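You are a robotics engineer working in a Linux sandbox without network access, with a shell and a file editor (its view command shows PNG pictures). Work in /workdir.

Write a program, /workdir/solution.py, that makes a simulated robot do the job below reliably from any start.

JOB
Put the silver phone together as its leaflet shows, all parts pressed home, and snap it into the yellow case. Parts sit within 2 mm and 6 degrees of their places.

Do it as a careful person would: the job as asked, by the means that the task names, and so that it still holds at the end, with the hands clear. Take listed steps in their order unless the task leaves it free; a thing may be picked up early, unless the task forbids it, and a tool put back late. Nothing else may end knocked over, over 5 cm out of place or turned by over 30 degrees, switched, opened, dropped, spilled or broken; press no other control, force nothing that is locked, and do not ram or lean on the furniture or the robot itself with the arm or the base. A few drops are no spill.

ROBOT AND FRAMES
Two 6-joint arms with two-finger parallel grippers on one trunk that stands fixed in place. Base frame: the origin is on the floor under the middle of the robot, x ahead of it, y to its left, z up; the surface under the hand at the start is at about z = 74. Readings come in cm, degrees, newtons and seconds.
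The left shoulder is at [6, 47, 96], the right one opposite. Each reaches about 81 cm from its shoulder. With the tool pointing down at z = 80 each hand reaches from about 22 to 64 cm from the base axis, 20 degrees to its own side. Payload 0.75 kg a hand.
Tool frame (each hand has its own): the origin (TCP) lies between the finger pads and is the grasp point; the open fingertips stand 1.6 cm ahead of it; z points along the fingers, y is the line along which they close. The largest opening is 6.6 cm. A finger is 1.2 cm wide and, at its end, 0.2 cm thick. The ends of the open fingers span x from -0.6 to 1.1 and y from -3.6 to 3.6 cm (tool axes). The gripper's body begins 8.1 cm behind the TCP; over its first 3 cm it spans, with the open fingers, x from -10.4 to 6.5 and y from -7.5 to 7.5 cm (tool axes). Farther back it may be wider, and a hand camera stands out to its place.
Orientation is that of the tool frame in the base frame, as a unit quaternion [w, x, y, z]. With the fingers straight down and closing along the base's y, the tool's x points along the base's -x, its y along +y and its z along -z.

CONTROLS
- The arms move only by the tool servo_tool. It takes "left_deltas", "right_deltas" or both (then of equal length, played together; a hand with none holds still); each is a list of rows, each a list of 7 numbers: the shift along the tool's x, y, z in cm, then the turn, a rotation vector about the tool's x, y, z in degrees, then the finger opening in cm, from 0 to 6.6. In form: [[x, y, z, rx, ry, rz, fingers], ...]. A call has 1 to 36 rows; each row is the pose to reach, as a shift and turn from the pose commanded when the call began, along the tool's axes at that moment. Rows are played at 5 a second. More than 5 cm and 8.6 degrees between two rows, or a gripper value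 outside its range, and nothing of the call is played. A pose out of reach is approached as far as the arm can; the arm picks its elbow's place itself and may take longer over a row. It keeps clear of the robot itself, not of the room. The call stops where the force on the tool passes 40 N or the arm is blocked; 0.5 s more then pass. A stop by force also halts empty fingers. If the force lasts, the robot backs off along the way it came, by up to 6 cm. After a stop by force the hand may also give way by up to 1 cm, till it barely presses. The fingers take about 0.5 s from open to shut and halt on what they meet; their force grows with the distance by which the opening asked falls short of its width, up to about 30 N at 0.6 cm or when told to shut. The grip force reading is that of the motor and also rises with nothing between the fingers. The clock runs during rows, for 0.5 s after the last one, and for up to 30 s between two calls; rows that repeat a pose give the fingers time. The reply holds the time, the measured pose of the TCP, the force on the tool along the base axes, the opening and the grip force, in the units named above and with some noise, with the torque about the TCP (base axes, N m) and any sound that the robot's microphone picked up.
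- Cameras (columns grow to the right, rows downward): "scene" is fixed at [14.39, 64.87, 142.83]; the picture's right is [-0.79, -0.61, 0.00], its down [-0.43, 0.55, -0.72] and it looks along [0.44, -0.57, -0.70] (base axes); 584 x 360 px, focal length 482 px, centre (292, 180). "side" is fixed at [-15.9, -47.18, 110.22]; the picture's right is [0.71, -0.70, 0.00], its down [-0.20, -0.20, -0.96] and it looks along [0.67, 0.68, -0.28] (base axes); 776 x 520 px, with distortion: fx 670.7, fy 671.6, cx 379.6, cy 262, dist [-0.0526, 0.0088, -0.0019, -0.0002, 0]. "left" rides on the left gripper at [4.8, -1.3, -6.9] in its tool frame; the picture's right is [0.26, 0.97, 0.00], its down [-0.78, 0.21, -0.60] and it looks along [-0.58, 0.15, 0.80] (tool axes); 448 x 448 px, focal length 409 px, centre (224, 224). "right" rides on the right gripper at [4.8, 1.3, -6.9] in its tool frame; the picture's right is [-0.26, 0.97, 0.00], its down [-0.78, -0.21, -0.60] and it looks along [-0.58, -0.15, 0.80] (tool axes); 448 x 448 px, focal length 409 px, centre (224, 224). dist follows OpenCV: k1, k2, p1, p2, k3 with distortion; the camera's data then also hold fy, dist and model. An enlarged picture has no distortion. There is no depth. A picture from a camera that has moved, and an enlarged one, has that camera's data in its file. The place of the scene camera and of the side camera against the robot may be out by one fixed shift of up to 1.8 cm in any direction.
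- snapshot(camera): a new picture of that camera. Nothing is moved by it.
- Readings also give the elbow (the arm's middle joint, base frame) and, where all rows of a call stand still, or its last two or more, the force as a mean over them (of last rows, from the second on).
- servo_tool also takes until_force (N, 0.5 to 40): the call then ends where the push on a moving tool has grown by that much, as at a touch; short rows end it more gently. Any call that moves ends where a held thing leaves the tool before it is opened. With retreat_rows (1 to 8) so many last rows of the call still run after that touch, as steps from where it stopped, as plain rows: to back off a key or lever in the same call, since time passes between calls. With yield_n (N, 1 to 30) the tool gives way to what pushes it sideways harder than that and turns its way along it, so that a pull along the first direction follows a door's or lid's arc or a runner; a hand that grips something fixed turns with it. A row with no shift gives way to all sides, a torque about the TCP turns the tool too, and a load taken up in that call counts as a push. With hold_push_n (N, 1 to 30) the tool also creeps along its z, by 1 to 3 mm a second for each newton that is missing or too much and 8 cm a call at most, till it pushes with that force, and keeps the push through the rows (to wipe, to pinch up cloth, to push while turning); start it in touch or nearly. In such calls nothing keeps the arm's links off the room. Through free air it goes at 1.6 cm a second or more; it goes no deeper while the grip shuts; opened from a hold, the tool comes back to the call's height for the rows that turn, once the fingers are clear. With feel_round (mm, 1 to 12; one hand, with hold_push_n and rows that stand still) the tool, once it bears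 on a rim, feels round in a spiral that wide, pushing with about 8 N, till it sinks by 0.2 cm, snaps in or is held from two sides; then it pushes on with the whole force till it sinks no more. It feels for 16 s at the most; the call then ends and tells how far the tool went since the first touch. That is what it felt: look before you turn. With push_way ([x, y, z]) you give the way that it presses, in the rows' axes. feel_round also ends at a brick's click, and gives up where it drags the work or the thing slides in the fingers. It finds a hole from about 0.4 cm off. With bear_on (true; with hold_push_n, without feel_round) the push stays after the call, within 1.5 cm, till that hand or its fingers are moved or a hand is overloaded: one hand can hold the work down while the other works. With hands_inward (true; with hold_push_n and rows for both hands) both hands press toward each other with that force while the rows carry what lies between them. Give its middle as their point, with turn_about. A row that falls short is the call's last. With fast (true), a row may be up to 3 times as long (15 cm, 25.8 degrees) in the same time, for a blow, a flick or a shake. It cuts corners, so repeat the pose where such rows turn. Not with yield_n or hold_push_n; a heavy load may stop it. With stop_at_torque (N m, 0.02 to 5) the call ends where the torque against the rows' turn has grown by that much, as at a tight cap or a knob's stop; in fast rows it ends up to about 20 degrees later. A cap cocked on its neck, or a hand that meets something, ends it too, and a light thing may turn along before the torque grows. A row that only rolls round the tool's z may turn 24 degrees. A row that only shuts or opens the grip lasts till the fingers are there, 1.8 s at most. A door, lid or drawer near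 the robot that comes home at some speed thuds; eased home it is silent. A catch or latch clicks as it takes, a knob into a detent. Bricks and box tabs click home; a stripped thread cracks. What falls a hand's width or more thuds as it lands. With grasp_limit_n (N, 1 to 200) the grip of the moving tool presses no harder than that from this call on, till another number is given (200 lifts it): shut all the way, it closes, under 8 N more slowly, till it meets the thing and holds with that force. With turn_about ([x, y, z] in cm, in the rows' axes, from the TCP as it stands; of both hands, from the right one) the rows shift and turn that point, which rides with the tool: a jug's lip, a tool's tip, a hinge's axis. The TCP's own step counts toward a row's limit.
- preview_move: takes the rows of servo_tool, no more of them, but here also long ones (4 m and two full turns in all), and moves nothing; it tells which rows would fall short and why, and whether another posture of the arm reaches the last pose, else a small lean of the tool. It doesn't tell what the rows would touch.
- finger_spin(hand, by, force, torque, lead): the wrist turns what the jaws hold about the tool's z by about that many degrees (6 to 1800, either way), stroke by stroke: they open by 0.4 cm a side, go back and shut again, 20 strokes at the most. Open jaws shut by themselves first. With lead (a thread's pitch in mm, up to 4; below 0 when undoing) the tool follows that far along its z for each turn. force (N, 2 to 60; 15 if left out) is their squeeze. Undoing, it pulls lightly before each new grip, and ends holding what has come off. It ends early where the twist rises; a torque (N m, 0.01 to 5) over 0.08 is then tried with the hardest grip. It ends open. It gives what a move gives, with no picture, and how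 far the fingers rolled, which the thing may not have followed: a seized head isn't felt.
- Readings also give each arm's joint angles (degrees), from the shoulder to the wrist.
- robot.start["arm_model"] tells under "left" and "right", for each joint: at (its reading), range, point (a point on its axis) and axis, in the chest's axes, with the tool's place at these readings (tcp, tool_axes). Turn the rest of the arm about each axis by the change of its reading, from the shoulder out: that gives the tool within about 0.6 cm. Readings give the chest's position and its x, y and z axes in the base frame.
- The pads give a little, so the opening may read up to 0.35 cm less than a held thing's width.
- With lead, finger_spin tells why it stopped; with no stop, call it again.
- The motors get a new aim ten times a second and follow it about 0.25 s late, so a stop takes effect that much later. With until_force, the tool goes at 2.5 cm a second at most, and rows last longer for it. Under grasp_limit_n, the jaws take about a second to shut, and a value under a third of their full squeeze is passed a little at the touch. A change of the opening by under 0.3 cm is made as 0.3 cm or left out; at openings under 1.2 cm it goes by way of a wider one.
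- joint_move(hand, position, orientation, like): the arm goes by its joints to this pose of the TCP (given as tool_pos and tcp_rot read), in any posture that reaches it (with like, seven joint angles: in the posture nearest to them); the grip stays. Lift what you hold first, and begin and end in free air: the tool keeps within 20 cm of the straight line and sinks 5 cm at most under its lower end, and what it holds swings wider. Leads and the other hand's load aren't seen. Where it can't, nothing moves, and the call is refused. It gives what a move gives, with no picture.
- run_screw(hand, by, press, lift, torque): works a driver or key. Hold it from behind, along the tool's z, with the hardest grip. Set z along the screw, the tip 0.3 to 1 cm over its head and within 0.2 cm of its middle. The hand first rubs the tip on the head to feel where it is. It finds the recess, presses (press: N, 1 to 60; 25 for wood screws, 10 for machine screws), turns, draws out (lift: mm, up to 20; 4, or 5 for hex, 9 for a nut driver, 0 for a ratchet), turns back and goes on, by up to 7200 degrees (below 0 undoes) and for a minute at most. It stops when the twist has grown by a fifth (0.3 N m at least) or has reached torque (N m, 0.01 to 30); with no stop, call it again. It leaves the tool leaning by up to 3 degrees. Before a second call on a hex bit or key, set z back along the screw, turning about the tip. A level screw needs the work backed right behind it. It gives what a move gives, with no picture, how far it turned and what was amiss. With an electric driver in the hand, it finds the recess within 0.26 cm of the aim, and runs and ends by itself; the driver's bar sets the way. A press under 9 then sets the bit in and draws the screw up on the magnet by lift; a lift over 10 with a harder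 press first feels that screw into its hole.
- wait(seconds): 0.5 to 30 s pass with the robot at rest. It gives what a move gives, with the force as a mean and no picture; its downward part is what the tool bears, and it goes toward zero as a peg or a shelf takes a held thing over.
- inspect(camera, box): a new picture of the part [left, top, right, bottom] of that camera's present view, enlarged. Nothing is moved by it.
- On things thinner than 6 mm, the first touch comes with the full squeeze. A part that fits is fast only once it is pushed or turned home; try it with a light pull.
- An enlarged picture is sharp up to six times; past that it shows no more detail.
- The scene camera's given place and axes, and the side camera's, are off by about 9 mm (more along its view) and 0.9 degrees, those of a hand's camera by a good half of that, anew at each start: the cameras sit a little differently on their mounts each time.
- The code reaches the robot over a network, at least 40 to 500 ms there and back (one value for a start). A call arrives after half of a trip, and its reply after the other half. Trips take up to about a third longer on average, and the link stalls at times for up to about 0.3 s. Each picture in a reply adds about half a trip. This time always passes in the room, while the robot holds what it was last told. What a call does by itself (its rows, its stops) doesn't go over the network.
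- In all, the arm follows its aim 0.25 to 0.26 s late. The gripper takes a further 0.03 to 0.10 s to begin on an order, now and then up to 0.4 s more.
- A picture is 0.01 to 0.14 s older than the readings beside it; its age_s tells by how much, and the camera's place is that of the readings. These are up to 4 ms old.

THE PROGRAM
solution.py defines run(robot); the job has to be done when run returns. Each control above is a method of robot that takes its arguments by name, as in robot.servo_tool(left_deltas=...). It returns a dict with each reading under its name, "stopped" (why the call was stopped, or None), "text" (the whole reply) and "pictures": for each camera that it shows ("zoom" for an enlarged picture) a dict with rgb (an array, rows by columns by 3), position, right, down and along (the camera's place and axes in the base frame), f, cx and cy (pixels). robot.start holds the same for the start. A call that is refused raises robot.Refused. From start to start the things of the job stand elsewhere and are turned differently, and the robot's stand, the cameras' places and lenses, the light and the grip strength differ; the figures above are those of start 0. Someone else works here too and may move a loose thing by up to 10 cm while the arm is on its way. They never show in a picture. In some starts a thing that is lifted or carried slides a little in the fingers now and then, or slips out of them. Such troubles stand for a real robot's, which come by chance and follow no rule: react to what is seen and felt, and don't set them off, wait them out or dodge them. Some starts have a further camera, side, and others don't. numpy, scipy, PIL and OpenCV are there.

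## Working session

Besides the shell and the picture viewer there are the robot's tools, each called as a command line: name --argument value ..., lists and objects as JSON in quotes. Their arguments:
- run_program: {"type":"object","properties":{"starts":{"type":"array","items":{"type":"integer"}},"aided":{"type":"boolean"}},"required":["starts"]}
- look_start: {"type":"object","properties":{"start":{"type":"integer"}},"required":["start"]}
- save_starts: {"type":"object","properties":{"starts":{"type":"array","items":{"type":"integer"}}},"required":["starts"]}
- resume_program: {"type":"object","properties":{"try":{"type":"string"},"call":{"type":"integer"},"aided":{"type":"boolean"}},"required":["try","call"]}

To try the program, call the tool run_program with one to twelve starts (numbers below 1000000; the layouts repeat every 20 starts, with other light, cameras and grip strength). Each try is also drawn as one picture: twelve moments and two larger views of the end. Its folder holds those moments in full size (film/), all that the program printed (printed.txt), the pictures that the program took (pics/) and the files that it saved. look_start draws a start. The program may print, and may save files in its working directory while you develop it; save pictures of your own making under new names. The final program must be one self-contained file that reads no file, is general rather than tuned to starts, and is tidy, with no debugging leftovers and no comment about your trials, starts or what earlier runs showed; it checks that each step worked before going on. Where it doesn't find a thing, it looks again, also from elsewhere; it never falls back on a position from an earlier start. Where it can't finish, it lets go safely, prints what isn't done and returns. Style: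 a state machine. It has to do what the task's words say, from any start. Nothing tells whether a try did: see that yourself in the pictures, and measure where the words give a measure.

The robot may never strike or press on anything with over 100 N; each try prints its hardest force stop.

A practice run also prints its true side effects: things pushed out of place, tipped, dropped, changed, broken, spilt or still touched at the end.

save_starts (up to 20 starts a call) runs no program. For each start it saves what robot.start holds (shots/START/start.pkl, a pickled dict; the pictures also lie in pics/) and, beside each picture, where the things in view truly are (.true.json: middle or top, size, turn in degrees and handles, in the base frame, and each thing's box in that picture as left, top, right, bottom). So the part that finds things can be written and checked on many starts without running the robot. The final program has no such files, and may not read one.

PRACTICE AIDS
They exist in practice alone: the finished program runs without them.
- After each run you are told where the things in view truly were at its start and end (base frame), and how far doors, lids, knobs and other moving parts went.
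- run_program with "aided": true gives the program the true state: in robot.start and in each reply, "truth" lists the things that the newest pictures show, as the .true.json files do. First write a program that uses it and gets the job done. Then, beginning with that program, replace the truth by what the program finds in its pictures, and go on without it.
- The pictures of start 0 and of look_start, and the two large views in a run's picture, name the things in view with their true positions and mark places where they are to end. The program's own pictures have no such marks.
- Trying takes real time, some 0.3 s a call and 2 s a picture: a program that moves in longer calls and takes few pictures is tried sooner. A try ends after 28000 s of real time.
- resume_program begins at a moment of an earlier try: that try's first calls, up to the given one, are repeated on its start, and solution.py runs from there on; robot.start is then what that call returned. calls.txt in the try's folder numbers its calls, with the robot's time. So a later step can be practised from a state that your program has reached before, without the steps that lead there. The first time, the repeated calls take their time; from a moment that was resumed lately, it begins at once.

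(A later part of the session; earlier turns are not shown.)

```bash
cd /workdir && awk '/CHOOSE motor/{f=1} f' runs/071_start82/log.txt | cut -c1-210 | head -150
```

```text
[332] t=517 CHOOSE motor
  plan motor right turn 0 at [-0.3  -0.    0.07] lean 0 room 1.4 bite 0.29 cost 0.35 seat cpu 0.1
[332] t=517 GRASP motor
  [335] see motor s0.97 v1.00 (28.67,-28.54,75.34) yaw 13.6 tilt 0.0 moved [ 0.03 -0.08  0.04  0.   -0.02 -0.05] true [29.1, -28.9] z[75.3, 75.7] yaw 13.0 tilt 0
  [337] see motor s0.98 v1.00 (28.69,-28.56,75.31) yaw 13.6 tilt 0.2 moved [ 0.02 -0.04  0.01  0.14 -0.09 -0.02] true [29.1, -28.9] z[75.3, 75.7] yaw 13.0 tilt 0
  [337] ease 0 calls [ 0.03 -0.05 -0.04  0.01] -> [ 0.03 -0.05 -0.04  0.01] -0.03793688439043308
  [338] ease 0 calls [ 0.07  0.02 -0.04 -0.06] -> [ 0.07  0.02 -0.04 -0.06] -0.03762082181066262
  [339] follow motor s0.87 v1.00 [-0.01  0.02  0.02  0.06 -0.05 -0.11]
  [341] clasp right width 1.17 opening 1.09 force 13.9
  [344] held s0.89 v0.66 moved [ 0.   -0.01 -0.04  0.35 -0.19 -0.06] opening 1.09 (28.80,-28.39,77.68) yaw 13.4 tilt 0.9 true [29.3, -28.7] z[77.6, 78.0] yaw 13.0 tilt 0
[344] t=535 LOWER motor
  [346] see frame s0.96 v0.33 (28.88,-3.37,74.05) yaw -73.7 tilt 0.1 moved [ 0.03 -0.04  0.05 -0.11 -0.1  -0.14] true [29.5, -3.8] z[74.0, 74.6] yaw -74.0 tilt 0
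  [348] held s1.00 v0.66 moved [ 0.02 -0.   -0.01  0.12 -0.57 -0.03] opening 1.09 (28.64,-8.99,77.76) yaw -73.6 tilt 0.8 true [29.3, -9.3] z[77.8, 78.2] yaw -74.0 tilt 1
  [351] held s1.00 v0.66 moved [ 0.   -0.   -0.01  0.16 -1.27  0.39] opening 1.09 (28.65,-8.84,74.59) yaw -73.5 tilt 1.4 true [29.3, -9.2] z[74.6, 75.0] yaw -74.0 tilt 1
  [351] follow frame s0.97 v0.13 [ 0.    0.02 -0.04  0.04  0.15  0.03]
  MISS on purpose motor [0.18 0.   0.  ]
  [356] ease 5 calls [ 0.08 -0.18 -0.13  0.09] -> [ 0.01  0.   -0.02 -0.08] 0.04237254026674009
[358] t=555 CHECK motor
  [360] see frame s0.91 v0.24 (28.90,-3.41,74.03) yaw -73.5 tilt 0.1 moved [ 0.04 -0.    0.02 -0.1  -0.03  0.15] true [29.6, -3.8] z[74.0, 74.6] yaw -74.0 tilt 0
  [360] see motor s0.84 v1.00 (28.71,-9.12,74.16) yaw -71.9 tilt 3.2 moved [ 0.22 -0.06 -0.13 -2.92 -0.74  1.6 ] true [29.4, -9.4] z[74.1, 74.9] yaw -71.0 tilt 11
  [363] see frame s0.90 v0.27 (28.92,-3.39,73.95) yaw -73.3 tilt 0.6 moved [ 0.    0.02 -0.06  0.07 -0.54  0.14] true [29.6, -3.8] z[74.0, 74.6] yaw -74.0 tilt 0
  [363] see motor s0.98 v1.00 (28.73,-8.94,74.14) yaw -71.1 tilt 7.6 moved [-0.21  0.05  0.04  4.39 -4.13  0.29] true [29.4, -9.4] z[74.1, 74.9] yaw -71.0 tilt 11
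  FUSED [ 0.23 -0.05  0.02 -2.99 -0.69  1.6 ] [ 0.07 -0.01  0.03  1.96 -6.77  2.26] => [ 0.17 -0.01  0.21 -1.81 -6.63  2.33] true [29.4, -9.4] z[74.1, 74.9] yaw -71.0 tilt 11
  LIE motor [ 0.17 -0.01  0.21 -1.81 -6.63  2.33] true tilt 11
[363] t=566 SET_RIGHT motor
[363] t=566 CHOOSE motor
  plan motor right turn 0 at [-0.3  -0.    0.16] lean 12 room 0.3 bite 0.25 cost 3.47 seat cpu 0.2
[363] t=566 GRASP motor
  [366] see frame s0.95 v0.29 (28.93,-3.40,74.05) yaw -73.4 tilt 0.2 moved [ 0.02  0.01  0.04  0.19 -0.09 -0.05] true [29.6, -3.8] z[74.0, 74.6] yaw -74.0 tilt 0
  [368] see frame s0.94 v0.26 (28.93,-3.43,74.01) yaw -73.5 tilt 0.2 moved [ 0.04 -0.01 -0.    0.05 -0.15 -0.03] true [29.6, -3.8] z[74.0, 74.6] yaw -74.0 tilt 0
  [370] ease 1 calls [-0.08  0.03 -0.08 -0.14] -> [-0.01 -0.03 -0.02 -0.14] -0.018304457440635247
  [382] ease 12 calls [-0.01 -0.03 -0.52 -0.14] -> [ 0.03  0.02 -0.02 -0.01] inf
  [383] follow frame s0.95 v0.19 [ 0.03 -0.03  0.    0.07  0.07  0.05]
  [385] clasp right width 1.17 opening 1.09 force 8.8
  [394] held s0.99 v0.64 moved [-0.08  0.02 -0.06  4.57 -2.19  0.19] opening 1.05 (28.51,-9.31,77.58) yaw -70.6 tilt 9.5 true [29.2, -9.7] z[77.4, 78.1] yaw -71.0 tilt 10
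[394] t=612 LOWER motor
  measure failed frame 0.12 0.49 true [30.6, 3.7] z[77.1, 79.3] yaw -72.0 tilt 12
  TROUBLE the phone isn't where it was
[396] t=614 BACK_OFF motor
[396] t=614 LOWER motor
  [500] heard: thud, thud
  [502] see frame s0.96 v0.65 (23.62,-32.84,74.53) yaw 6.0 tilt 3.4 moved [ 26.69 -13.46   0.52   2.58  -2.59  79.45] true [24.1, -33.1] z[74.0, 75.4] yaw 6.0 tilt 3
  [504] see frame s0.91 v0.31 (23.70,-32.84,74.42) yaw 5.9 tilt 3.0 moved [ 0.07 -0.   -0.12 -0.06  0.35 -0.06] true [24.1, -33.1] z[74.0, 75.4] yaw 6.0 tilt 3
  [506] held s0.97 v0.64 moved [ 0.01  0.   -0.    0.44 -0.94  0.04] opening 1.05 (29.16,-34.08,77.73) yaw 6.2 tilt 4.2 true [29.6, -34.4] z[77.6, 78.1] yaw 6.0 tilt 5
  [509] held s0.84 v0.64 moved [-0.   -0.   -0.01  0.09  0.39  0.11] opening 1.05 (29.07,-34.05,75.18) yaw 6.1 tilt 2.7 true [29.5, -34.4] z[75.1, 75.6] yaw 6.0 tilt 4
  [509] follow frame s0.97 v0.14 [-0.01 -0.01 -0.03  1.28 -0.34  0.08]
  [517] ease 8 calls [-0.04 -0.01 -0.09 -0.21] -> [ 0.01  0.02  0.04 -0.06] 0.0601436162789355
[519] t=773 CHECK motor
  [522] see frame s0.90 v0.24 (23.72,-32.84,74.41) yaw 6.5 tilt 3.2 moved [ 0.02 -0.01  0.    0.66  0.04  0.51] true [24.1, -33.1] z[74.0, 75.4] yaw 6.0 tilt 3
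  [522] see motor s0.98 v1.00 (29.08,-34.01,74.92) yaw 6.3 tilt 4.0 moved [ 0.02  0.01  0.03 -4.31 -0.03 -0.16] true [29.5, -34.3] z[74.8, 75.3] yaw 6.0 tilt 4
  [525] see frame s0.92 v0.35 (23.73,-32.82,74.35) yaw 6.5 tilt 3.9 moved [ 0.01  0.02 -0.06 -0.44 -0.74  0.07] true [24.1, -33.1] z[74.0, 75.4] yaw 6.0 tilt 3
  [525] see motor s0.89 v1.00 (29.09,-33.98,74.92) yaw 6.3 tilt 4.5 moved [ 0.   -0.   -0.02  0.22  0.34  0.02] true [29.5, -34.3] z[74.8, 75.3] yaw 6.0 tilt 4
  FUSED [ 0.02  0.    0.14 -3.01 -0.26 -0.1 ] [ 0.02  0.    0.13 -2.91  0.16 -0.1 ] => [ 0.03  0.    0.13 -2.98 -0.13 -0.07] true [29.5, -34.3] z[74.8, 75.3] yaw 6.0 tilt 4
  LIE motor [ 0.03  0.    0.13 -2.98 -0.13 -0.07] true tilt 4
[525] t=783 PRESS motor
  [529] ease 1 calls [-0.14  0.01 -0.05  0.08] -> [-0.04 -0.02  0.05  0.07] 0.048693530280687014
  [531] bear 14 [-0.11 -0.11 -0.3 ] low -0.34 [3.8 2.8 9.6]
[532] t=795 CHECK motor
  [534] see frame s0.93 v0.26 (23.54,-32.93,74.32) yaw 6.5 tilt 3.7 moved [-0.21 -0.09 -0.01 -0.2   0.14 -0.02] true [23.9, -33.2] z[74.0, 75.3] yaw 6.0 tilt 3
  [534] see motor s0.88 v1.00 (28.88,-34.12,74.84) yaw 6.6 tilt 6.3 moved [ 0.01 -0.02  0.05 -4.73 -0.65  0.27] true [29.3, -34.4] z[74.7, 75.3] yaw 7.0 tilt 6
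  [537] see frame s0.87 v0.46 (23.56,-32.92,74.35) yaw 6.4 tilt 3.3 moved [ 0.03  0.01  0.03  0.44  0.44 -0.14] true [23.9, -33.2] z[74.0, 75.3] yaw 6.0 tilt 3
  [537] see motor s0.88 v1.00 (28.92,-34.12,74.86) yaw 6.9 tilt 6.8 moved [ 0.01  0.    0.04 -0.14 -1.25  0.3 ] true [29.3, -34.4] z[74.7, 75.3] yaw 7.0 tilt 6
  FUSED [ 0.01 -0.02  0.08 -4.73 -0.65  0.27] [ 0.03 -0.02  0.12 -4.94 -2.01  0.66] => [ 0.02 -0.01  0.11 -4.74 -1.77  0.7 ] true [29.3, -34.4] z[74.7, 75.3] yaw 7.0 tilt 6
  LIE motor [ 0.02 -0.01  0.11 -4.74 -1.77  0.7 ] true tilt 6
[537] t=805 PRESS motor
  [541] ease 1 calls [-0.11 -0.05 -0.06  0.08] -> [-0.    0.    0.04  0.07] 0.04052765921616697
  [543] bear 22 [-0.15 -0.11 -0.28] low -0.36 [ 5.4  2.1 20.4]
[544] t=817 CHECK motor
  [546] see frame s0.85 v0.36 (23.49,-32.97,74.32) yaw 6.5 tilt 3.3 moved [-0.07 -0.04 -0.03  0.18  0.04  0.11] true [23.9, -33.3] z[74.0, 75.3] yaw 6.0 tilt 3
  [546] see motor s1.00 v1.00 (28.86,-34.16,74.77) yaw 7.3 tilt 8.2 moved [ 0.02 -0.02  0.04 -7.78 -1.14  0.99] true [29.2, -34.4] z[74.6, 75.3] yaw 7.0 tilt 8
  [549] see frame s0.94 v0.23 (23.48,-32.99,74.35) yaw 6.5 tilt 3.5 moved [-0.01 -0.01  0.03 -1.04 -0.3   0.04] true [23.9, -33.3] z[74.0, 75.3] yaw 6.0 tilt 3
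  [549] see motor s0.92 v1.00 (28.85,-34.19,74.81) yaw 7.5 tilt 9.1 moved [ 0.   -0.01 -0.06  0.77 -0.63  0.1 ] true [29.2, -34.4] z[74.6, 75.3] yaw 7.0 tilt 8
  FUSED [ 0.02 -0.02  0.07 -7.78 -1.14  0.99] [ 0.02 -0.04  0.02 -7.17 -1.7   1.17] => [ 0.02 -0.02  0.08 -7.4  -1.1   1.03] true [29.2, -34.4] z[74.6, 75.3] yaw 7.0 tilt 8
  LIE motor [ 0.02 -0.02  0.08 -7.4  -1.1   1.03] true tilt 8
[549] t=826 PRESS motor
  [552] ease 0 calls [-0.03  0.07 -0.14  0.01] -> [-0.03  0.07 -0.14  0.01] -0.1399644774279949
  [554] bear 29 [-0.17 -0.15 -0.34] low -0.39 [ 5.1  2.8 22. ]
[555] t=837 CHECK motor
  [557] see frame s0.94 v0.26 (23.44,-33.05,74.35) yaw 6.8 tilt 3.5 moved [-0.05 -0.06 -0.    0.58 -0.02  0.29] true [23.8, -33.3] z[74.0, 75.3] yaw 7.0 tilt 3
  [557] see motor s0.92 v1.00 (28.79,-34.24,74.78) yaw 6.9 tilt 8.6 moved [-0.01 -0.06 -0.02 -8.55  0.96  0.38] true [29.2, -34.5] z[74.6, 75.2] yaw 8.0 tilt 8
  [560] see frame s0.87 v0.45 (23.45,-33.03,74.32) yaw 6.7 tilt 3.3 moved [ 0.01  0.02 -0.03  0.31  0.25 -0.1 ] true [23.8, -33.3] z[74.0, 75.3] yaw 7.0 tilt 3
  [560] see motor s1.00 v1.00 (28.80,-34.18,74.74) yaw 8.2 tilt 7.4 moved [ 0.01  0.05  0.03  1.06 -0.15  1.3 ] true [29.2, -34.5] z[74.6, 75.2] yaw 8.0 tilt 8
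  FUSED [-0.01 -0.06  0.01 -8.55  0.96  0.38] [ 0.   -0.01  0.03 -7.73  1.03  1.63] => [ 0.01 -0.03  0.08 -8.15 -0.22  1.  ] true [29.2, -34.5] z[74.6, 75.2] yaw 8.0 tilt 8
  LIE motor [ 0.01 -0.03  0.08 -8.15 -0.22  1.  ] true tilt 8
[560] t=847 SET_RIGHT motor
  plan motor right turn 0 at [0.   2.15 0.26] lean 0 room 0.2 bite 0.25 cost 4.37 seat cpu 0.1
[560] t=847 GRASP motor
  [563] see frame s0.89 v0.32 (23.42,-33.03,74.40) yaw 6.7 tilt 3.0 moved [-0.03  0.    0.08 -0.32  0.29 -0.04] true [23.8, -33.3] z[74.0, 75.3] yaw 7.0 tilt 3
  [565] see frame s0.88 v0.34 (23.41,-33.03,74.40) yaw 6.7 tilt 3.1 moved [-0.01 -0.01 -0.01  0.2  -0.04  0.03] true [23.8, -33.3] z[74.0, 75.3] yaw 7.0 tilt 3
  [571] ease 5 calls [-0.13  0.04 -0.16  0.11] -> [-0.05  0.   -0.03 -0.12] -0.010215215463659888
  [575] ease 4 calls [-0.05  0.   -0.53 -0.12] -> [-0.15 -0.14 -0.19 -0.15] inf
  [576] follow frame s0.84 v0.32 [ 0.    0.02 -0.02  0.19  0.07  0.04]
  [580] ease 4 calls [-0.14 -0.12 -0.21 -0.19] -> [-0.18 -0.12 -0.2   0.04] inf
  [581] follow frame s0.84 v0.32 [ 0.02  0.    0.   -0.09 -0.03  0.04]
  [585] ease 4 calls [-0.15 -0.11 -0.2  -0.  ] -> [-0.14 -0.1  -0.2  -0.12] inf
  [586] follow frame s0.84 v0.32 [-0.   -0.01  0.01  0.    0.01 -0.04]
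  TROUBLE the fingers can't get beside the vibration motor
[586] t=882 BACK_OFF motor
[587] t=884 CHOOSE motor
  plan motor right turn 0 at [0.   2.15 0.26] lean 0 room 0.2 bite 0.25 cost 4.37 seat cpu 0.0
[587] t=884 CHECK motor
  [589] see frame s0.90 v0.23 (23.42,-33.04,74.39) yaw 6.9 tilt 3.1 moved [ 0.01 -0.   -0.    0.28  0.    0.13] true [23.8, -33.3] z[74.0, 75.3] yaw 7.0 tilt 3
  [589] see motor s0.89 v1.00 (28.79,-34.19,74.80) yaw 7.6 tilt 6.6 moved [-0.03  0.01  0.03 -6.57 -0.09 -0.05] true [29.2, -34.5] z[74.6, 75.2] yaw 8.0 tilt 8
  [592] see frame s0.93 v0.35 (23.46,-33.03,74.34) yaw 6.9 tilt 3.8 moved [ 0.04 -0.   -0.06 -0.41 -0.73  0.08] true [23.8, -33.3] z[74.0, 75.3] yaw 7.0 tilt 3
  [592] see motor s0.97 v1.00 (28.80,-34.22,74.80) yaw 7.3 tilt 10.4 moved [-0.03 -0.03 -0.03 -3.09  1.26 -0.05] true [29.2, -34.5] z[74.6, 75.2] yaw 8.0 tilt 8
  FUSED [ 0.03 -0.02  0.05 -6.45 -0.41  0.95] [ -0.01  -0.05   0.03 -10.39   0.83   0.75] => [ 0.02 -0.04  0.08 -9.82 -0.09  0.77] true [29.2, -34.5] z[74.6, 75.2] yaw 8.0 tilt 8
  LIE motor [ 0.02 -0.04  0.08 -9.82 -0.09  0.77] true tilt 8
[592] t=891 SET_RIGHT motor
  plan motor right turn 0 at [-0.3   2.15  0.31] lean 12 room 0.2 bite 0.25 cost 5.24 seat cpu 0.1
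[592] t=891 GRASP motor
  [595] see frame s0.90 v0.36 (23.44,-33.02,74.41) yaw 6.7 tilt 2.9 moved [-0.02  0.02  0.08 -0.24  0.81 -0.2 ] true [23.8, -33.3] z[74.0, 75.3] yaw 7.0 tilt 3
  [597] see frame s0.89 v0.35 (23.43,-33.00,74.39) yaw 6.7 tilt 3.0 moved [-0.    0.01 -0.02  0.26 -0.04  0.02] true [23.8, -33.3] z[74.0, 75.3] yaw 7.0 tilt 3
  [599] ease 1 calls [-0.12 -0.01 -0.23 -0.01] -> [-0.04  0.01  0.01 -0.03] 0.012149887717171737
  [603] ease 4 calls [-0.04  0.01 -0.49 -0.03] -> [-0.11 -0.04 -0.21 -0.05] inf
  [604] follow frame s0.87 v0.34 [ 0.03  0.03 -0.02 -0.08  0.12  0.03]
  [608] ease 4 calls [-0.08 -0.01 -0.23 -0.06] -> [-0.1  -0.03 -0.22  0.06] inf
  [609] follow frame s0.86 v0.34 [ 0.    0.01 -0.01 -0.03  0.06  0.1 ]
  [613] ease 4 calls [-0.1  -0.02 -0.24 -0.03] -> [-0.13 -0.07 -0.22  0.09] inf
  [614] follow frame s0.86 v0.34 [ 0.04  0.02  0.01  0.14 -0.09  0.13]
  TROUBLE the fingers can't get beside the vibration motor
[614] t=921 BACK_OFF motor
[615] t=923 CHOOSE motor
  plan motor right turn 0 at [-0.3   2.15  0.31] lean 12 room 0.2 bite 0.25 cost 5.24 seat cpu 0.0
[615] t=923 CHECK motor
  [617] see frame s0.91 v0.23 (23.48,-32.96,74.37) yaw 7.1 tilt 3.1 moved [ 0.05  0.04 -0.02  0.26 -0.05  0.36] true [23.9, -33.2] z[74.0, 75.3] yaw 7.0 tilt 3
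  [617] see motor s0.92 v1.00 (28.84,-34.09,74.83) yaw 7.8 tilt 7.4 moved [-0.03  0.03 -0.01 -7.29  0.76 -0.04] true [29.3, -34.4] z[74.6, 75.2] yaw 8.0 tilt 8
  [620] see frame s0.92 v0.34 (23.49,-32.95,74.33) yaw 7.2 tilt 3.7 moved [ 0.01  0.01 -0.04 -0.31 -0.69  0.09] true [23.9, -33.2] z[74.0, 75.3] yaw 7.0 tilt 3
  [620] see motor s0.97 v1.00 (28.85,-34.11,74.81) yaw 7.7 tilt 10.4 moved [-0.01 -0.02 -0.05 -2.16  0.52  0.06] true [29.3, -34.4] z[74.6, 75.2] yaw 8.0 tilt 8
  FUSED [ 0.01 -0.02  0.09 -7.32 -0.07  0.86] [  0.    -0.05   0.05 -10.2    0.45   0.82] => [  0.02  -0.04   0.08 -10.07  -0.18   0.78] true [29.3, -34.4] z[74.6, 75.2] yaw 8.0 tilt 8
  LIE motor [  0.02  -0.04   0.08 -10.07  -0.18   0.78] true tilt 8
[620] t=930 SET_RIGHT motor
  plan motor right turn 180 at [-0.3   2.15  0.32] lean -12 room 0.2 bite 0.25 cost 5.24 seat cpu 0.1
[620] t=930 GRASP motor
  [624] see frame s0.90 v0.93 (23.51,-32.92,74.35) yaw 7.0 tilt 3.3 moved [ 0.02  0.03  0.02  0.17  0.42 -0.18] true [23.9, -33.2] z[74.0, 75.3] yaw 7.0 tilt 3
  [626] see frame s0.88 v0.91 (23.50,-32.91,74.34) yaw 7.0 tilt 3.3 moved [-0.    0.01 -0.01 -0.09  0.   -0.01] true [23.9, -33.2] z[74.0, 75.3] yaw 7.0 tilt 3
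  [629] ease 2 calls [-0.2  -0.02 -0.18 -0.08] -> [ 0.    0.03 -0.05  0.01] -0.03380679640156359
  [633] ease 4 calls [ 0.    0.03 -0.55  0.01] -> [-0.15 -0.06 -0.21  0.11] inf
  [634] follow frame s0.87 v0.90 [ 0.    0.01 -0.04  0.12  0.15  0.07]
  TROUBLE the fingers can't get beside the vibration motor
[634] t=955 BACK_OFF motor
[635] t=957 CHOOSE motor
  plan motor right turn 180 at [-0.3   2.15  0.32] lean -12 room 0.2 bite 0.25 cost 5.24 seat cpu 0.0
[635] t=957 CHECK motor
  [639] see frame s0.93 v0.26 (23.48,-32.92,74.36) yaw 7.2 tilt 3.6 moved [-0.02 -0.01  0.02 -0.12 -0.31  0.24] true [23.9, -33.2] z[74.0, 75.3] yaw 7.0 tilt 3
  [639] see motor s0.91 v1.00 (28.84,-34.06,74.82) yaw 7.4 tilt 8.0 moved [ 0.    0.03 -0.07 -7.8   1.48 -0.58] true [29.3, -34.3] z[74.6, 75.2] yaw 8.0 tilt 8
  [642] see frame s0.87 v0.44 (23.52,-32.92,74.34) yaw 7.1 tilt 3.3 moved [ 0.03 -0.   -0.02  0.29  0.36 -0.12] true [23.9, -33.2] z[74.0, 75.3] yaw 7.0 tilt 3
  [642] see motor s0.98 v1.00 (28.89,-34.04,74.78) yaw 8.1 tilt 8.0 moved [ 0.01  0.03  0.03  0.28 -1.37  0.83] true [29.3, -34.3] z[74.6, 75.2] yaw 8.0 tilt 8
  FUSED [ 0.   -0.04  0.04 -7.89  0.99  0.36] [ 0.01 -0.02  0.05 -7.86  0.01  1.16] => [ 0.02 -0.02  0.08 -7.97 -0.42  0.89] true [29.3, -34.3] z[74.6, 75.2] yaw 8.0 tilt 8
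  LIE motor [ 0.02 -0.02  0.08 -7.97 -0.42  0.89] true tilt 8
[642] t=976 SET_RIGHT motor
```

```bash
cd /workdir && grep -B14 -A14 "TROUBLE" runs/071_start74/log.txt | cut -c1-200 | head -34; echo ------; grep -B12 -A12 "TROUBLE" runs/071_start76/log.txt | cut -c1-200 | head -26; echo -----; grep -B14 -A22 "TROUBLE" runs/071_start80/log.txt | cut -c1-200
```

```text
[339] t=479 CHECK charger
  [341] see frame s0.96 v0.37 (34.68,0.31,74.05) yaw -88.5 tilt 0.1 moved [-0.03  0.04  0.04  0.07 -0.05  0.16] true [34.6, 0.6] z[74.0, 74.6] yaw -89.0 tilt 0
  [341] see charger s0.67 v0.91 (34.63,-4.85,74.36) yaw -88.0 tilt 3.1 moved [-0.01  0.04 -0.03  0.36 -2.77  0.37] true [34.5, -4.5] z[74.2, 74.6] yaw -89.0 tilt 0
  [344] see frame s0.85 v0.40 (34.68,0.32,74.05) yaw -88.6 tilt 0.1 moved [-0.02  0.01  0.03  0.14 -0.   -0.03] true [34.6, 0.6] z[74.0, 74.6] yaw -89.0 tilt 0
  [344] see charger s0.78 v1.00 (34.61,-4.89,74.41) yaw -88.1 tilt 0.8 moved [ 0.05 -0.02  0.02 -1.41  3.37 -0.01] true [34.5, -4.5] z[74.2, 74.6] yaw -89.0 tilt 0
  FUSED [-0.03  0.04  0.19  0.48 -3.04  0.49] [ 0.01  0.03  0.25 -0.92  0.11  0.47] => [-0.02  0.04  0.15  0.09  0.26  0.12] true [34.5, -4.5] z[74.2, 74.6] yaw -89.0 tilt 0
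  LIE charger [-0.02  0.04  0.15  0.09  0.26  0.12] true tilt 0
[344] t=488 PRESS charger
  [347] ease 0 calls [-0.   -0.01 -0.19  0.13] -> [-0.   -0.01 -0.19  0.13] -0.18676729389282798
  [348] heard: snap
  [349] bear 14 [-0.01  0.01  0.06] low 0.05 [ 2.   3.4 20. ]
[350] t=499 CHECK charger
  [352] see frame s0.93 v0.40 (34.68,0.32,74.03) yaw -88.5 tilt 0.2 moved [-0.    0.01  0.02  0.17 -0.13  0.03] true [34.6, 0.6] z[74.0, 74.6] yaw -89.0 tilt 0
  measure failed charger 0.48 1.0 true [34.5, -4.6] z[74.1, 74.5] yaw -89.0 tilt 0
  TROUBLE the charging board isn't where it was
[352] t=500 BACK_OFF charger
[352] t=500 CHOOSE charger
  [364] see charger s0.80 v1.00 (34.63,-4.94,74.25) yaw -89.4 tilt 7.2 moved [ 0.07  0.04  0.06  6.91 -1.2  -0.83] true [34.5, -4.6] z[74.1, 74.5] yaw -89.0 tilt 0
  plan charger right turn 0 at [-0.   -0.   -0.19] lean 0 room 1.4 bite 0.29 cost 1.43 seat cpu 3.5
[364] t=508 CHECK charger
  [366] see frame s0.89 v0.42 (34.63,0.31,74.03) yaw -88.5 tilt 0.2 moved [ 0.   -0.05  0.01  0.19  0.01 -0.02] true [34.6, 0.6] z[74.0, 74.6] yaw -89.0 tilt 0
  [366] see charger s0.67 v1.00 (34.54,-4.96,74.41) yaw -88.4 tilt 5.2 moved [ 0.02 -0.02  0.15 -2.5   3.39  0.79] true [34.5, -4.6] z[74.1, 74.5] yaw -89.0 tilt 0
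  LIE charger [0.08 0.01 0.27 4.6  2.02 0.14] true tilt 0
[366] t=513 NEXT_STEP charger
[366] t=513 CHOOSE motor
  plan motor right turn 0 at [-0.3  -0.    0.07] lean 0 room 1.4 bite 0.29 cost 0.35 seat cpu 0.1
[366] t=513 GRASP motor
  [369] see motor s0.97 v1.00 (40.30,-27.27,75.26) yaw 9.1 tilt 0.1 moved [ 0.02  0.01 -0.04 -0.11 -0.07  0.31] true [40.1, -26.9] z[75.3, 75.7] yaw 9.0 tilt 0
  [371] see motor s0.97 v1.00 (40.30,-27.25,75.26) yaw 9.0 tilt 0.1 moved [ 0.01  0.01 -0.04  0.04  0.08  0.09] true [40.1, -26.9] z[75.3, 75.7] yaw 9.0 tilt 0
--
  [568] ease 0 calls [ 0.05  0.17 -0.01 -0.05] -> [ 0.05  0.17 -0.01 -0.05] -0.010095936972547292
  [573] see frame s0.79 v0.76 (32.92,-6.16,74.01) yaw -89.5 tilt 0.3 moved [ 0.16 -0.08  0.01 -0.26 -0.03 -0.12] true [32.8, -5.8] z[74.0, 74.6] yaw -89.0 tilt 0
[573] t=817 CHOOSE screen
  plan screen right turn 0 at [-2.4   0.    0.24] lean 0 room 0.9 bite 0.06 cost 13.64 seat cpu 0.0
------
  [153] held s0.77 v0.79 moved [-0.   -0.11 -0.03 -1.45  0.38  0.07] opening 1.85 (55.96,30.22,77.70) yaw -82.4 tilt 1.5 true [55.1, 30.1] z[77.7, 77.8] yaw -83.0 tilt 0
[153] t=239 LOWER shield
  [155] see frame s0.99 v0.54 (34.44,1.51,73.96) yaw -98.7 tilt 0.1 moved [ 0.03 -0.03 -0.03  0.08 -0.09 -0.05] true [33.6, 1.5] z[74.0, 74.6] yaw -99.0 tilt 0
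  [157] held s0.86 v0.80 moved [ 0.01 -0.03  0.04  2.4  -0.93 -0.26] opening 1.85 (34.64,4.38,77.72) yaw -99.3 tilt 2.5 true [33.8, 4.3] z[77.7, 77.9] yaw -99.0 tilt 1
  [160] held s0.78 v0.80 moved [ 0.   -0.01  0.01 -1.11 -0.45  0.03] opening 1.85 (34.66,4.29,74.87) yaw -98.8 tilt 1.1 true [33.9, 4.2] z[74.9, 75.1] yaw -99.0 tilt 1
  [160] follow frame s0.97 v0.24 [-0.01  0.01  0.01 -0.06 -0.03  0.02]
  [163] ease 3 calls [ 0.14  0.11 -0.24 -0.19] -> [-0.03 -0.01 -0.01  0.06] -0.014331997516705997
[165] t=257 CHECK shield
  [167] see frame s0.96 v0.49 (34.49,1.49,73.99) yaw -98.9 tilt 0.1 moved [ 0.03  0.05 -0.01 -0.03 -0.06 -0.24] true [33.7, 1.4] z[74.0, 74.6] yaw -99.0 tilt 0
  [167] see shield s0.82 v1.00 (34.87,4.36,74.49) yaw -98.8 tilt 0.9 moved [ 0.01  0.02  0.    0.35 -0.61  0.08] true [34.0, 4.3] z[74.5, 74.7] yaw -99.0 tilt 0
  [170] see frame s0.98 v0.61 (34.51,1.50,73.95) yaw -98.9 tilt 0.1 moved [-0.01  0.03 -0.05 -0.08  0.07  0.02] true [33.7, 1.4] z[74.0, 74.6] yaw -99.0 tilt 0
  measure failed shield 0.58 1.0 true [34.0, 4.3] z[74.5, 74.7] yaw -99.0 tilt 0
  TROUBLE the shield lid isn't where it was
  LIE shield [ 0.01  0.03  0.12  0.37 -0.72  0.08] true tilt 0
[170] t=265 BACK_OFF shield
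[170] t=265 CHOOSE shield
  [174] see shield s0.85 v1.00 (34.96,4.26,74.17) yaw -98.1 tilt 2.7 moved [ 0.09  0.08 -0.28  2.19  1.87  0.65] true [34.0, 4.3] z[74.5, 74.7] yaw -99.0 tilt 0
  plan shield left turn 90 at [-0.   -0.   -0.18] lean 0 room 1.4 bite 0.29 cost 0.86 seat cpu 1.2
[174] t=270 CHECK shield
  [176] see frame s0.96 v0.55 (34.51,1.48,73.98) yaw -98.9 tilt 0.1 moved [ 0.01  0.01 -0.02  0.16  0.03 -0.04] true [33.7, 1.4] z[74.0, 74.6] yaw -99.0 tilt 0
  [176] see shield s0.76 v1.00 (34.87,4.28,74.33) yaw -98.0 tilt 1.5 moved [-0.03 -0.1   0.18 -1.14 -1.22  0.24] true [34.0, 4.3] z[74.5, 74.7] yaw -99.0 tilt 0
  [179] see frame s0.99 v0.49 (34.49,1.47,73.96) yaw -98.9 tilt 0.1 moved [ 0.01 -0.01 -0.04  0.04  0.03  0.01] true [33.7, 1.4] z[74.0, 74.6] yaw -99.0 tilt 0
  [179] see shield s0.76 v1.00 (34.83,4.39,74.43) yaw -97.7 tilt 4.9 moved [-0.1  -0.03  0.08 -5.22  1.87  0.41] true [34.0, 4.3] z[74.5, 74.7] yaw -99.0 tilt 0
  FUSED [ 0.08  0.02 -0.04  1.34 -0.09  0.95] [-0.03 -0.01  0.07 -4.4   2.17  1.18] => [-0.   -0.    0.17 -2.28  1.6   0.36] true [34.0, 4.3] z[74.5, 74.7] yaw -99.0 tilt 0
  LIE shield [-0.   -0.    0.17 -2.28  1.6   0.36] true tilt 0
--
-----
  [520] ease 4 calls [ 0.05  0.07 -0.09 -0.04] -> [-0.03 -0.   -0.04 -0.04] 0.025100967990198342
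  [521] follow motor s0.88 v1.00 [-0.   -0.02 -0.    0.19  0.03  0.03]
  [523] clasp right width 1.17 opening 1.06 force 14.3
  [526] held s0.93 v0.66 moved [ 0.03 -0.01  0.01  0.38 -0.04 -0.02] opening 1.06 (45.36,-19.10,77.76) yaw -21.3 tilt 0.6 true [45.3, -19.1] z[77.7, 78.1] yaw -21.0 tilt 0
[526] t=982 LOWER motor
  [528] see frame s0.91 v0.35 (29.73,0.32,74.03) yaw -85.7 tilt 0.1 moved [ 0.01 -0.01 -0.03 -0.08  0.04 -0.2 ] true [29.7, 0.3] z[74.0, 74.6] yaw -85.0 tilt 0
  [530] held s1.00 v0.66 moved [ 0.01 -0.   -0.01  0.15 -0.29 -0.09] opening 1.06 (28.26,-4.97,77.87) yaw -85.6 tilt 0.2 true [28.2, -4.9] z[77.9, 78.3] yaw -85.0 tilt 1
  [533] held s1.00 v0.65 moved [-0.    0.    0.01  0.29 -1.72  0.23] opening 1.06 (28.18,-4.99,74.47) yaw -85.3 tilt 1.7 true [28.1, -5.0] z[74.5, 74.9] yaw -85.0 tilt 1
  [533] follow frame s0.84 v0.13 [ 0.02  0.02 -0.02  0.01  0.07  0.07]
  MISS on purpose motor [-0.11  0.11  0.  ]
  [543] ease 10 calls [ 0.3   0.1  -0.02  0.34] -> [-0.11 -0.12 -0.02 -0.14] inf
  [544] held s0.88 v0.65 moved [ 0.    0.   -0.    0.06 -0.97  0.09] opening 1.06 (28.60,-4.77,74.46) yaw -85.7 tilt 1.3 true [28.5, -4.8] z[74.5, 74.9] yaw -86.0 tilt 2
  [544] follow frame s0.93 v0.11 [ 0.   -0.04 -0.    0.06  0.14  0.03]
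  [554] ease 10 calls [-0.24 -0.24 -0.04 -0.09] -> [-0.01 -0.04 -0.17 -0.02] inf
  TROUBLE something is in the way of the vibration motor
[554] t=1031 BACK_OFF motor
[561] t=1042 LOWER motor
  [563] see frame s0.85 v0.34 (29.73,0.32,74.04) yaw -85.8 tilt 0.1 moved [ 0.   -0.   -0.02 -0.06  0.01 -0.1 ] true [29.7, 0.3] z[74.0, 74.6] yaw -85.0 tilt 0
  [565] held s1.00 v0.66 moved [-0.   -0.    0.   -0.58  1.96 -0.19] opening 1.06 (28.38,-5.05,77.75) yaw -86.0 tilt 2.0 true [28.4, -5.1] z[77.7, 78.2] yaw -86.0 tilt 3
  [568] held s1.00 v0.65 moved [ 0.01  0.   -0.01  0.45 -1.23  0.13] opening 1.06 (28.44,-4.97,74.66) yaw -85.6 tilt 1.3 true [28.4, -4.9] z[74.7, 75.1] yaw -86.0 tilt 1
  [568] follow frame s0.88 v0.13 [ 0.05  0.   -0.03 -0.01  0.11  0.12]
  [578] ease 10 calls [-0.07 -0.07 -0.21  0.06] -> [-0.07 -0.08 -0.06  0.06] inf
  [579] held s1.00 v0.65 moved [-0.01  0.    0.01 -0.36  0.46 -0.18] opening 1.06 (28.44,-4.95,74.51) yaw -85.8 tilt 0.4 true [28.4, -4.9] z[74.5, 75.0] yaw -86.0 tilt 2
  [579] follow frame s0.88 v0.12 [ 0.   -0.02  0.01 -0.01  0.1  -0.01]
  [581] ease 2 calls [-0.09 -0.1  -0.07 -0.12] -> [ 0.01  0.01 -0.05 -0.12] -0.03950645544672682
[583] t=1077 CHECK motor
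  [585] see frame s0.79 v0.25 (29.55,0.25,74.01) yaw -87.0 tilt 0.1 moved [ 0.06 -0.18 -0.05  0.03  0.08 -1.2 ] true [29.5, 0.2] z[74.0, 74.6] yaw -87.0 tilt 0
  [585] see motor s0.88 v1.00 (28.06,-5.02,74.11) yaw -89.0 tilt 2.4 moved [-0.06  0.   -0.08 -1.62 -2.03 -2.07] true [28.0, -5.0] z[74.1, 74.5] yaw -89.0 tilt 2
  [588] see frame s0.80 v0.29 (29.55,0.27,73.97) yaw -86.8 tilt 0.6 moved [-0.   -0.04 -0.09  0.19 -0.62  0.06] true [29.5, 0.2] z[74.0, 74.6] yaw -87.0 tilt 0
  [588] see motor s1.00 v1.00 (28.06,-4.98,74.12) yaw -88.7 tilt 2.7 moved [-0.05  0.04 -0.   -1.21  1.62  0.26] true [28.0, -5.0] z[74.1, 74.5] yaw -89.0 tilt 2
  FUSED [-0.   -0.01  0.01 -1.69 -1.81 -1.98] [-0.03 -0.02 -0.01 -2.72 -0.39 -1.83] => [-0.01 -0.01  0.02 -2.32 -1.11 -1.91] true [28.0, -5.0] z[74.1, 74.5] yaw -89.0 tilt 2
  LIE motor [-0.01 -0.01  0.02 -2.32 -1.11 -1.91] true tilt 2
[588] t=1089 PRESS motor
  [591] ease 0 calls [-0.01 -0.05 -0.09 -0.09] -> [-0.01 -0.05 -0.09 -0.09] -0.09144306110160016
  [593] bear 14 [-0.08 -0.09  0.04] low 0.04 [-0.6  1.1 18.7]
[594] t=1102 CHECK motor
  [596] see frame s0.73 v0.36 (29.55,0.22,74.03) yaw -87.1 tilt 0.6 moved [ 0.06 -0.02 -0.02  0.4  -0.43 -0.23] true [29.5, 0.2] z[74.0, 74.6] yaw -87.0 tilt 0
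```

```bash
cd /workdir && for s in 74 75 76 78 80 82; do echo "== $s"; grep -E "MISS|LIE (ear|mot|spe|cam|bat)|SET_RIGHT|SLIDE|NEXT_STEP (ear|mot|spe|cam|bat)" runs/071_start$s/log.txt | cut -c1-90 | awk '/MISS/{printf "\n%s |", $0; next} /LIE/{sub(/.*\[/,"[");sub(/true.*/,""); split($0,a," "); printf " %s", $0; next} {printf " %s", $3}' | cut -c1-420; echo; done
```

```text
== 74

  MISS on purpose earpiece [-0.09 -0.09  0.  ] | [ 0.01 -0.09  0.13 -6.71 -1.58  0.36]  SET_RIGHT SLIDE [ 0.01  0.02  0.14 -5.81 -1.82  0.05]  [-0.02  0.02  0.01  0.34 -0.41  0.01]  NEXT_STEP
  MISS on purpose camera [-0.   -0.16  0.  ] | [ 0.02  0.03  0.12  0.59 -0.28  0.39]  [-0.05 -0.02 -0.11 -0.71  0.94  0.56]  NEXT_STEP
  MISS on purpose motor [-0.08  0.08  0.  ] | [-0.03 -0.03  0.15 -1.99  0.72 -0.45]  [-0.03  0.01  0.    1.96  0.23 -0.54]  NEXT_STEP
  MISS on purpose speaker [0.   0.17 0.  ] | [ 0.   -0.05  0.14 -3.89 -0.48  0.31]  [-0.01 -0.03  0.    0.15  1.09  0.27]  NEXT_STEP
  MISS on purpose battery [ 0.13 -0.13  0.  ] | [ 0.   -0.01  0.18 -0.18 -0.25  0.38]  [ 0.01 -0.02  0.04  0.6  -0.13  0.43]  NEXT_STEP

== 75

  MISS on purpose earpiece [ 0.09 -0.09  0.  ] | [-0.02  0.03  0.16 -1.29 -0.8  -0.41]  [-0.01  0.02  0.    0.24 -0.29 -0.43]  NEXT_STEP
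  MISS on purpose camera [0.   0.13 0.  ] | [ 0.01  0.    0.12 -0.12  0.12 -0.36]  [-0.   -0.   -0.01  0.22 -0.   -0.54]  NEXT_STEP
  MISS on purpose motor [-0.1 -0.1  0. ] | [-0.14 -0.03  0.17 -6.    8.41  1.86]  SET_RIGHT SLIDE [ 0.02 -0.01  0.2  -3.04 10.13  0.07]  [ 0.04 -0.02  0.03 -0.58 -1.38 -0.25]  NEXT_STEP
  MISS on purpose speaker [ 0.11 -0.11  0.  ] | [-0.    0.    0.16 -4.47 -7.79  0.78]  [-0.    0.02  0.01  0.56  0.38  1.36]  NEXT_STEP
  MISS on purpose battery [-0.11  0.11  0.  ] | [ 0.02 -0.01  0.14  0.25  0.28 -0.01]  [ 0.01  0.03 -0.01 -1.26 -0.68 -0.28]  NEXT_STEP

== 76

  MISS on purpose earpiece [-0.   -0.19  0.  ] | [-0.   -0.14  0.21 -3.23 -1.11 -0.71]  SET_RIGHT SLIDE [ 0.01  0.03  0.19 -4.47 -2.21  0.04]  [0.01 0.03 0.01 0.43 0.07 0.05]  NEXT_STEP
  MISS on purpose camera [0.   0.19 0.  ] | [-0.04 -0.03  0.14 -0.38  0.56  0.29]  [-0.03 -0.01 -0.06  0.09  0.62  0.12]  NEXT_STEP
  MISS on purpose motor [0.1 0.1 0. ] | [-0.    0.02  0.11  4.99 -0.34 -0.37]  [ 0.02  0.    0.    1.44 -0.01 -0.73]  NEXT_STEP
  MISS on purpose speaker [-0.14  0.    0.  ] | [-0.13 -0.01  0.2  -1.43  5.67  0.26]  SET_RIGHT SLIDE [ 0.01  0.    0.16 -0.14 12.13  0.21]  [ 0.01  0.03 -0.    0.08  0.41 -1.48]  NEXT_STEP
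  MISS on purpose battery [-0.11  0.11  0.  ] | [-0.02 -0.02  0.13  0.36  0.03 -0.21]  [ 0.02  0.01  0.05 -0.11 -0.35  0.02]  NEXT_STEP

== 78

  MISS on purpose earpiece [-0.1 -0.1  0. ] | [-0.02  0.    0.13 -6.13  1.97 -1.87]  [-0.01  0.02  0.01  0.23 -0.14 -1.66]  NEXT_STEP
  MISS on purpose camera [-0.   -0.15  0.  ] | [ 0.01  0.    0.11 -0.42  0.05  0.32]  [-0.06 -0.03 -0.13 -1.11  1.31  0.57]  NEXT_STEP
  MISS on purpose motor [-0.16  0.    0.  ] | [-0.13  0.    0.14 -1.98  8.32  0.1 ]  SET_RIGHT SLIDE [ 0.01 -0.    0.14 -1.47  9.62  0.1 ]  [ 0.03 -0.02  0.   -0.04  0.79  0.15]  NEXT_STEP
  MISS on purpose speaker [-0.13  0.13  0.  ] | [-0.06 -0.    0.17  5.42  7.47  0.33]  SET_RIGHT SLIDE [ 0.02  0.    0.17  2.68  9.04 -0.16]  [ 0.03  0.    0.03  0.74 -2.09  0.42]  NEXT_STEP
  MISS on purpose battery [-0.16  0.    0.  ] | [ 0.04 -0.01  0.14 -0.83  0.6   0.08]  [-0.   -0.04 -0.01  0.93 -0.9   0.44]  NEXT_STEP

== 80

  MISS on purpose earpiece [-0.09 -0.09  0.  ] | [ 0.   -0.07  0.11 -5.62 -0.68 -0.66]  SET_RIGHT SLIDE [ 0.    0.02  0.11 -5.53 -0.33 -0.01]  [ 0.    0.02  0.01  0.56 -0.22  0.  ]  NEXT_STEP
  MISS on purpose camera [0.1 0.1 0. ] | [-0.01 -0.02  0.12  0.1  -0.32 -0.2 ]  [-0.06 -0.02 -0.13 -0.66  1.1  -0.01]  NEXT_STEP
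  MISS on purpose motor [-0.11  0.11  0.  ] | [-0.01 -0.01  0.02 -2.32 -1.11 -1.91]  [ 0.    0.02  0.01  1.43 -0.35 -1.88]  NEXT_STEP
  MISS on purpose speaker [ 0.14 -0.14  0.  ] | [ 0.16 -0.06  0.21 -0.69 -2.81 -1.25]  SET_RIGHT [ 0.03 -0.01  0.13 -0.4   0.22  0.12]  [ 0.02  0.    0.02  1.28  0.82 -0.28]  NEXT_STEP
  MISS on purpose battery [-0.   -0.14  0.  ] | [-0.   -0.01  0.17  0.14 -0.18  0.3 ]  [ 0.01 -0.01  0.05  1.05 -0.07  0.24]  NEXT_STEP

== 82

  MISS on purpose earpiece [0.2 0.  0. ] | [  0.18   0.     0.17  -0.79 -10.89   0.13]  SET_RIGHT SLIDE [  0.     0.     0.16  -0.23 -12.57  -0.02]  [-0.04  0.01  0.01  0.08 -0.11 -0.06]  NEXT_STEP
  MISS on purpose camera [-0.13 -0.13  0.  ] | [ 0.   -0.02  0.12  0.    0.18  0.86]  [-0.06 -0.03 -0.13 -0.6   1.11  1.11]  NEXT_STEP
  MISS on purpose motor [0.18 0.   0.  ] | [ 0.17 -0.01  0.21 -1.81 -6.63  2.33]  SET_RIGHT [ 0.03  0.    0.13 -2.98 -0.13 -0.07]  [ 0.02 -0.01  0.11 -4.74 -1.77  0.7 ]  [ 0.02 -0.02  0.08 -7.4  -1.1   1.03]  [ 0.01 -0.03  0.08 -8.15 -0.22  1.  ]  SET_RIGHT [ 0.02 -0.04  0.08 -9.82 -0.09  0.77]  SET_RIGHT [  0.02  -0.04   0.08 -10.07  -0.18   0.78]  SET_RIGHT [ 0.02 -0.02  0.08 -7.97 -0.42  0.89]  SET_RIGHT SLIDE [ 0
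```

```bash
cd /workdir && awk '/NEXT_STEP battery/{f=1} f' runs/071_start74/log.txt | cut -c1-200 | grep -v " ease " | head -60
```

```text
[549] t=782 NEXT_STEP battery
[549] t=782 CHOOSE screen
  plan frame right turn 0 at [-0.   0.   0.2] lean 0 room 0.7 bite 0.43 cost 0.45 site (33.00,-6.00,74.00) yaw -89.4 tilt 0.0 cpu 1.4
[549] t=782 GRASP screen
  [553] see frame s0.81 v0.77 (34.46,0.08,74.06) yaw -89.2 tilt 0.2 moved [-0.02  0.01  0.04 -0.22  0.07  0.16] true [34.4, 0.4] z[74.0, 74.6] yaw -89.0 tilt 0
  [555] see frame s0.81 v0.78 (34.44,0.07,74.02) yaw -89.2 tilt 0.1 moved [ 0.   -0.02 -0.   -0.13  0.02 -0.01] true [34.4, 0.4] z[74.0, 74.6] yaw -89.0 tilt 0
  [559] follow frame s0.82 v0.79 [ 0.02  0.    0.01 -0.01  0.03  0.04]
  [561] clasp right width 5.88 opening 5.82 force 19.2
  [564] held s0.84 v0.76 moved [-0.03 -0.01  0.04 -0.07  0.5  -0.01] opening 5.82 (34.42,-0.07,77.68) yaw -89.1 tilt 0.5 true [34.3, 0.3] z[77.6, 78.3] yaw -89.0 tilt 0
[564] t=807 LOWER screen
  [566] held s0.76 v0.76 moved [ 0.01  0.   -0.02 -0.02 -0.12 -0.04] opening 5.82 (32.93,-6.38,77.42) yaw -89.3 tilt 0.6 true [32.8, -6.0] z[77.3, 78.1] yaw -89.0 tilt 1
  [573] see frame s0.79 v0.76 (32.92,-6.16,74.01) yaw -89.5 tilt 0.3 moved [ 0.16 -0.08  0.01 -0.26 -0.03 -0.12] true [32.8, -5.8] z[74.0, 74.6] yaw -89.0 tilt 0
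[573] t=817 CHOOSE screen
  plan screen right turn 0 at [-2.4   0.    0.24] lean 0 room 0.9 bite 0.06 cost 13.64 seat cpu 0.0
[573] t=817 SIZE_UP screen
  [575] see frame s0.81 v0.95 (32.92,-6.18,74.04) yaw -89.5 tilt 0.1 moved [ 0.01 -0.01  0.04 -0.1  -0.   -0.  ] true [32.8, -5.8] z[74.0, 74.6] yaw -89.0 tilt 0
[575] t=819 GRASP screen
  [577] see screen s1.00 v0.87 (46.45,-19.30,75.20) yaw -74.2 tilt 0.2 moved [-0.01 -0.12  0.04  1.48 -0.89 -0.38] true [46.3, -19.0] z[75.3, 75.6] yaw -74.0 tilt 0
  [579] see screen s1.00 v0.94 (46.44,-19.28,75.22) yaw -74.2 tilt 0.1 moved [-0.03 -0.01 -0.07 -0.04  0.08 -0.01] true [46.3, -19.0] z[75.3, 75.6] yaw -74.0 tilt 0
  [582] follow screen s1.00 v0.94 [ 0.01  0.   -0.01 -0.04 -0.01  0.02]
  [584] clasp right width 5.74 opening 5.73 force 15.1
  [585] stopped: stopped in row 3 (right hand): the held thing left the tool; the commanded pose is now the measured one
  TROUBLE stopped in row 3 (right hand): the held thing left the tool; the commanded pose is now the measured one
[585] t=831 BACK_OFF screen
[588] t=835 CHOOSE screen
  [591] see screen s0.99 v1.00 (47.00,-19.20,75.25) yaw -75.9 tilt 0.5 moved [ 0.04  0.48 -1.47 -0.16  0.32 -1.47] true [46.8, -18.8] z[75.3, 75.6] yaw -76.0 tilt 0
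  plan screen right turn 0 at [0.   0.   0.02] lean 0 room 0.9 bite 0.29 cost 0.28 seat cpu 0.9
[591] t=840 SIZE_UP screen
  [594] see frame s0.80 v0.77 (32.92,-6.16,74.04) yaw -89.5 tilt 0.2 moved [-0.01  0.01  0.03 -0.22 -0.02 -0.01] true [32.8, -5.8] z[74.0, 74.6] yaw -89.0 tilt 0
[594] t=847 GRASP screen
  [596] see screen s0.98 v0.59 (46.96,-19.16,75.22) yaw -76.0 tilt 0.2 moved [-0.06 -0.07 -0.07 -0.13  0.1  -0.03] true [46.8, -18.8] z[75.3, 75.6] yaw -76.0 tilt 0
  [598] see screen s0.99 v0.62 (46.98,-19.14,75.22) yaw -76.0 tilt 0.2 moved [-0.02  0.01 -0.06 -0.08  0.07  0.  ] true [46.8, -18.8] z[75.3, 75.6] yaw -76.0 tilt 0
  [603] follow screen s1.00 v0.64 [ 0.01  0.   -0.01  0.   -0.02  0.01]
  [605] clasp right width 5.74 opening 5.73 force 15.1
  [608] held s1.00 v0.55 moved [ 0.   -0.    0.03 -0.34  0.05  0.02] opening 5.73 (47.07,-19.10,77.31) yaw -75.8 tilt 0.8 true [46.9, -18.8] z[77.3, 77.7] yaw -76.0 tilt 1
[608] t=863 LOWER screen
  [610] see frame s0.89 v0.32 (32.88,-6.20,74.04) yaw -89.1 tilt 0.1 moved [ 0.03 -0.05  0.02  0.08 -0.12  0.35] true [32.8, -5.8] z[74.0, 74.6] yaw -89.0 tilt 0
  [612] held s0.87 v0.55 moved [-0.01  0.   -0.    0.05 -0.08  0.04] opening 5.73 (32.90,-6.27,77.71) yaw -89.2 tilt 0.4 true [32.8, -6.0] z[77.6, 78.0] yaw -89.0 tilt 1
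  [615] held s0.93 v0.56 moved [ 0.05 -0.   -0.02 -0.46  0.22 -0.22] opening 5.73 (32.94,-6.17,75.23) yaw -89.8 tilt 0.7 true [32.8, -5.8] z[75.2, 75.5] yaw -90.0 tilt 0
[619] t=878 CHECK screen
  [621] see screen s0.93 v0.58 (32.99,-6.18,74.69) yaw -89.3 tilt 0.4 moved [ 0.02  0.06 -0.04  0.36  0.43  0.18] true [32.9, -5.8] z[74.7, 75.0] yaw -89.0 tilt 0
  LIE screen [-0.    0.09  0.13  0.14  0.42 -0.07] true tilt 0
[621] t=879 PRESS screen
  [627] heard: snap
  [628] bear 21 [-0.08 -0.09  0.12] low 0.05 [-1.5 -1.4 20.4]
[629] t=892 CHECK screen
  [631] see screen s0.94 v0.59 (32.87,-6.28,74.54) yaw -89.2 tilt 0.3 moved [ 0.1  -0.03 -0.05  0.21  0.26 -0.01] true [32.8, -6.0] z[74.6, 74.8] yaw -89.0 tilt 0
  LIE screen [ 0.1  -0.03 -0.02  0.21  0.26 -0.01] true tilt 0
[631] t=894 NEXT_STEP screen
[631] t=894 CHOOSE frame
  plan case left turn 180 at [2.   3.09 0.58] lean -35 room 1.4 bite 0.42 cost 3.16 site (39.00,37.50,74.00) yaw 117.2 tilt 0.0 cpu 1.0
[631] t=894 GRASP frame
  [634] see case s0.94 v0.68 (57.24,-0.34,74.03) yaw 117.5 tilt 0.2 moved [ 0.02 -0.03  0.04 -0.08 -0.04  0.27] true [57.2, 0.0] z[74.0, 74.9] yaw 117.0 tilt 0
  [636] see case s0.95 v0.61 (57.18,-0.26,74.05) yaw 117.4 tilt 0.1 moved [ 0.08  0.01  0.05  0.05  0.01 -0.05] true [57.2, 0.0] z[74.0, 74.9] yaw 117.0 tilt 0
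  [638] follow case s0.84 v0.59 [-0.   -0.    0.01 -0.05  0.02  0.01]
  [640] clasp left width 0.20 opening 0.1 force 32.9
  [643] held s0.98 v0.25 moved [ 0.07  0.02 -0.05  0.27  0.31  0.06] opening 0.1 (56.80,-0.03,77.26) yaw 117.2 tilt 0.9 true [56.8, 0.2] z[77.1, 78.2] yaw 117.0 tilt 1
[643] t=913 LOWER frame
  [645] held s0.94 v0.25 moved [-0.   -0.   -0.01  0.11  0.07  0.05] opening 0.1 (39.00,37.65,77.29) yaw 117.1 tilt 0.1 true [38.9, 37.9] z[77.2, 78.2] yaw 117.0 tilt 0
  [653] see case s0.94 v0.69 (38.84,37.56,74.04) yaw 117.2 tilt 0.2 moved [ 0.12  0.11  0.04 -0.15 -0.02  0.04] true [38.7, 37.9] z[74.0, 74.9] yaw 117.0 tilt 0
```

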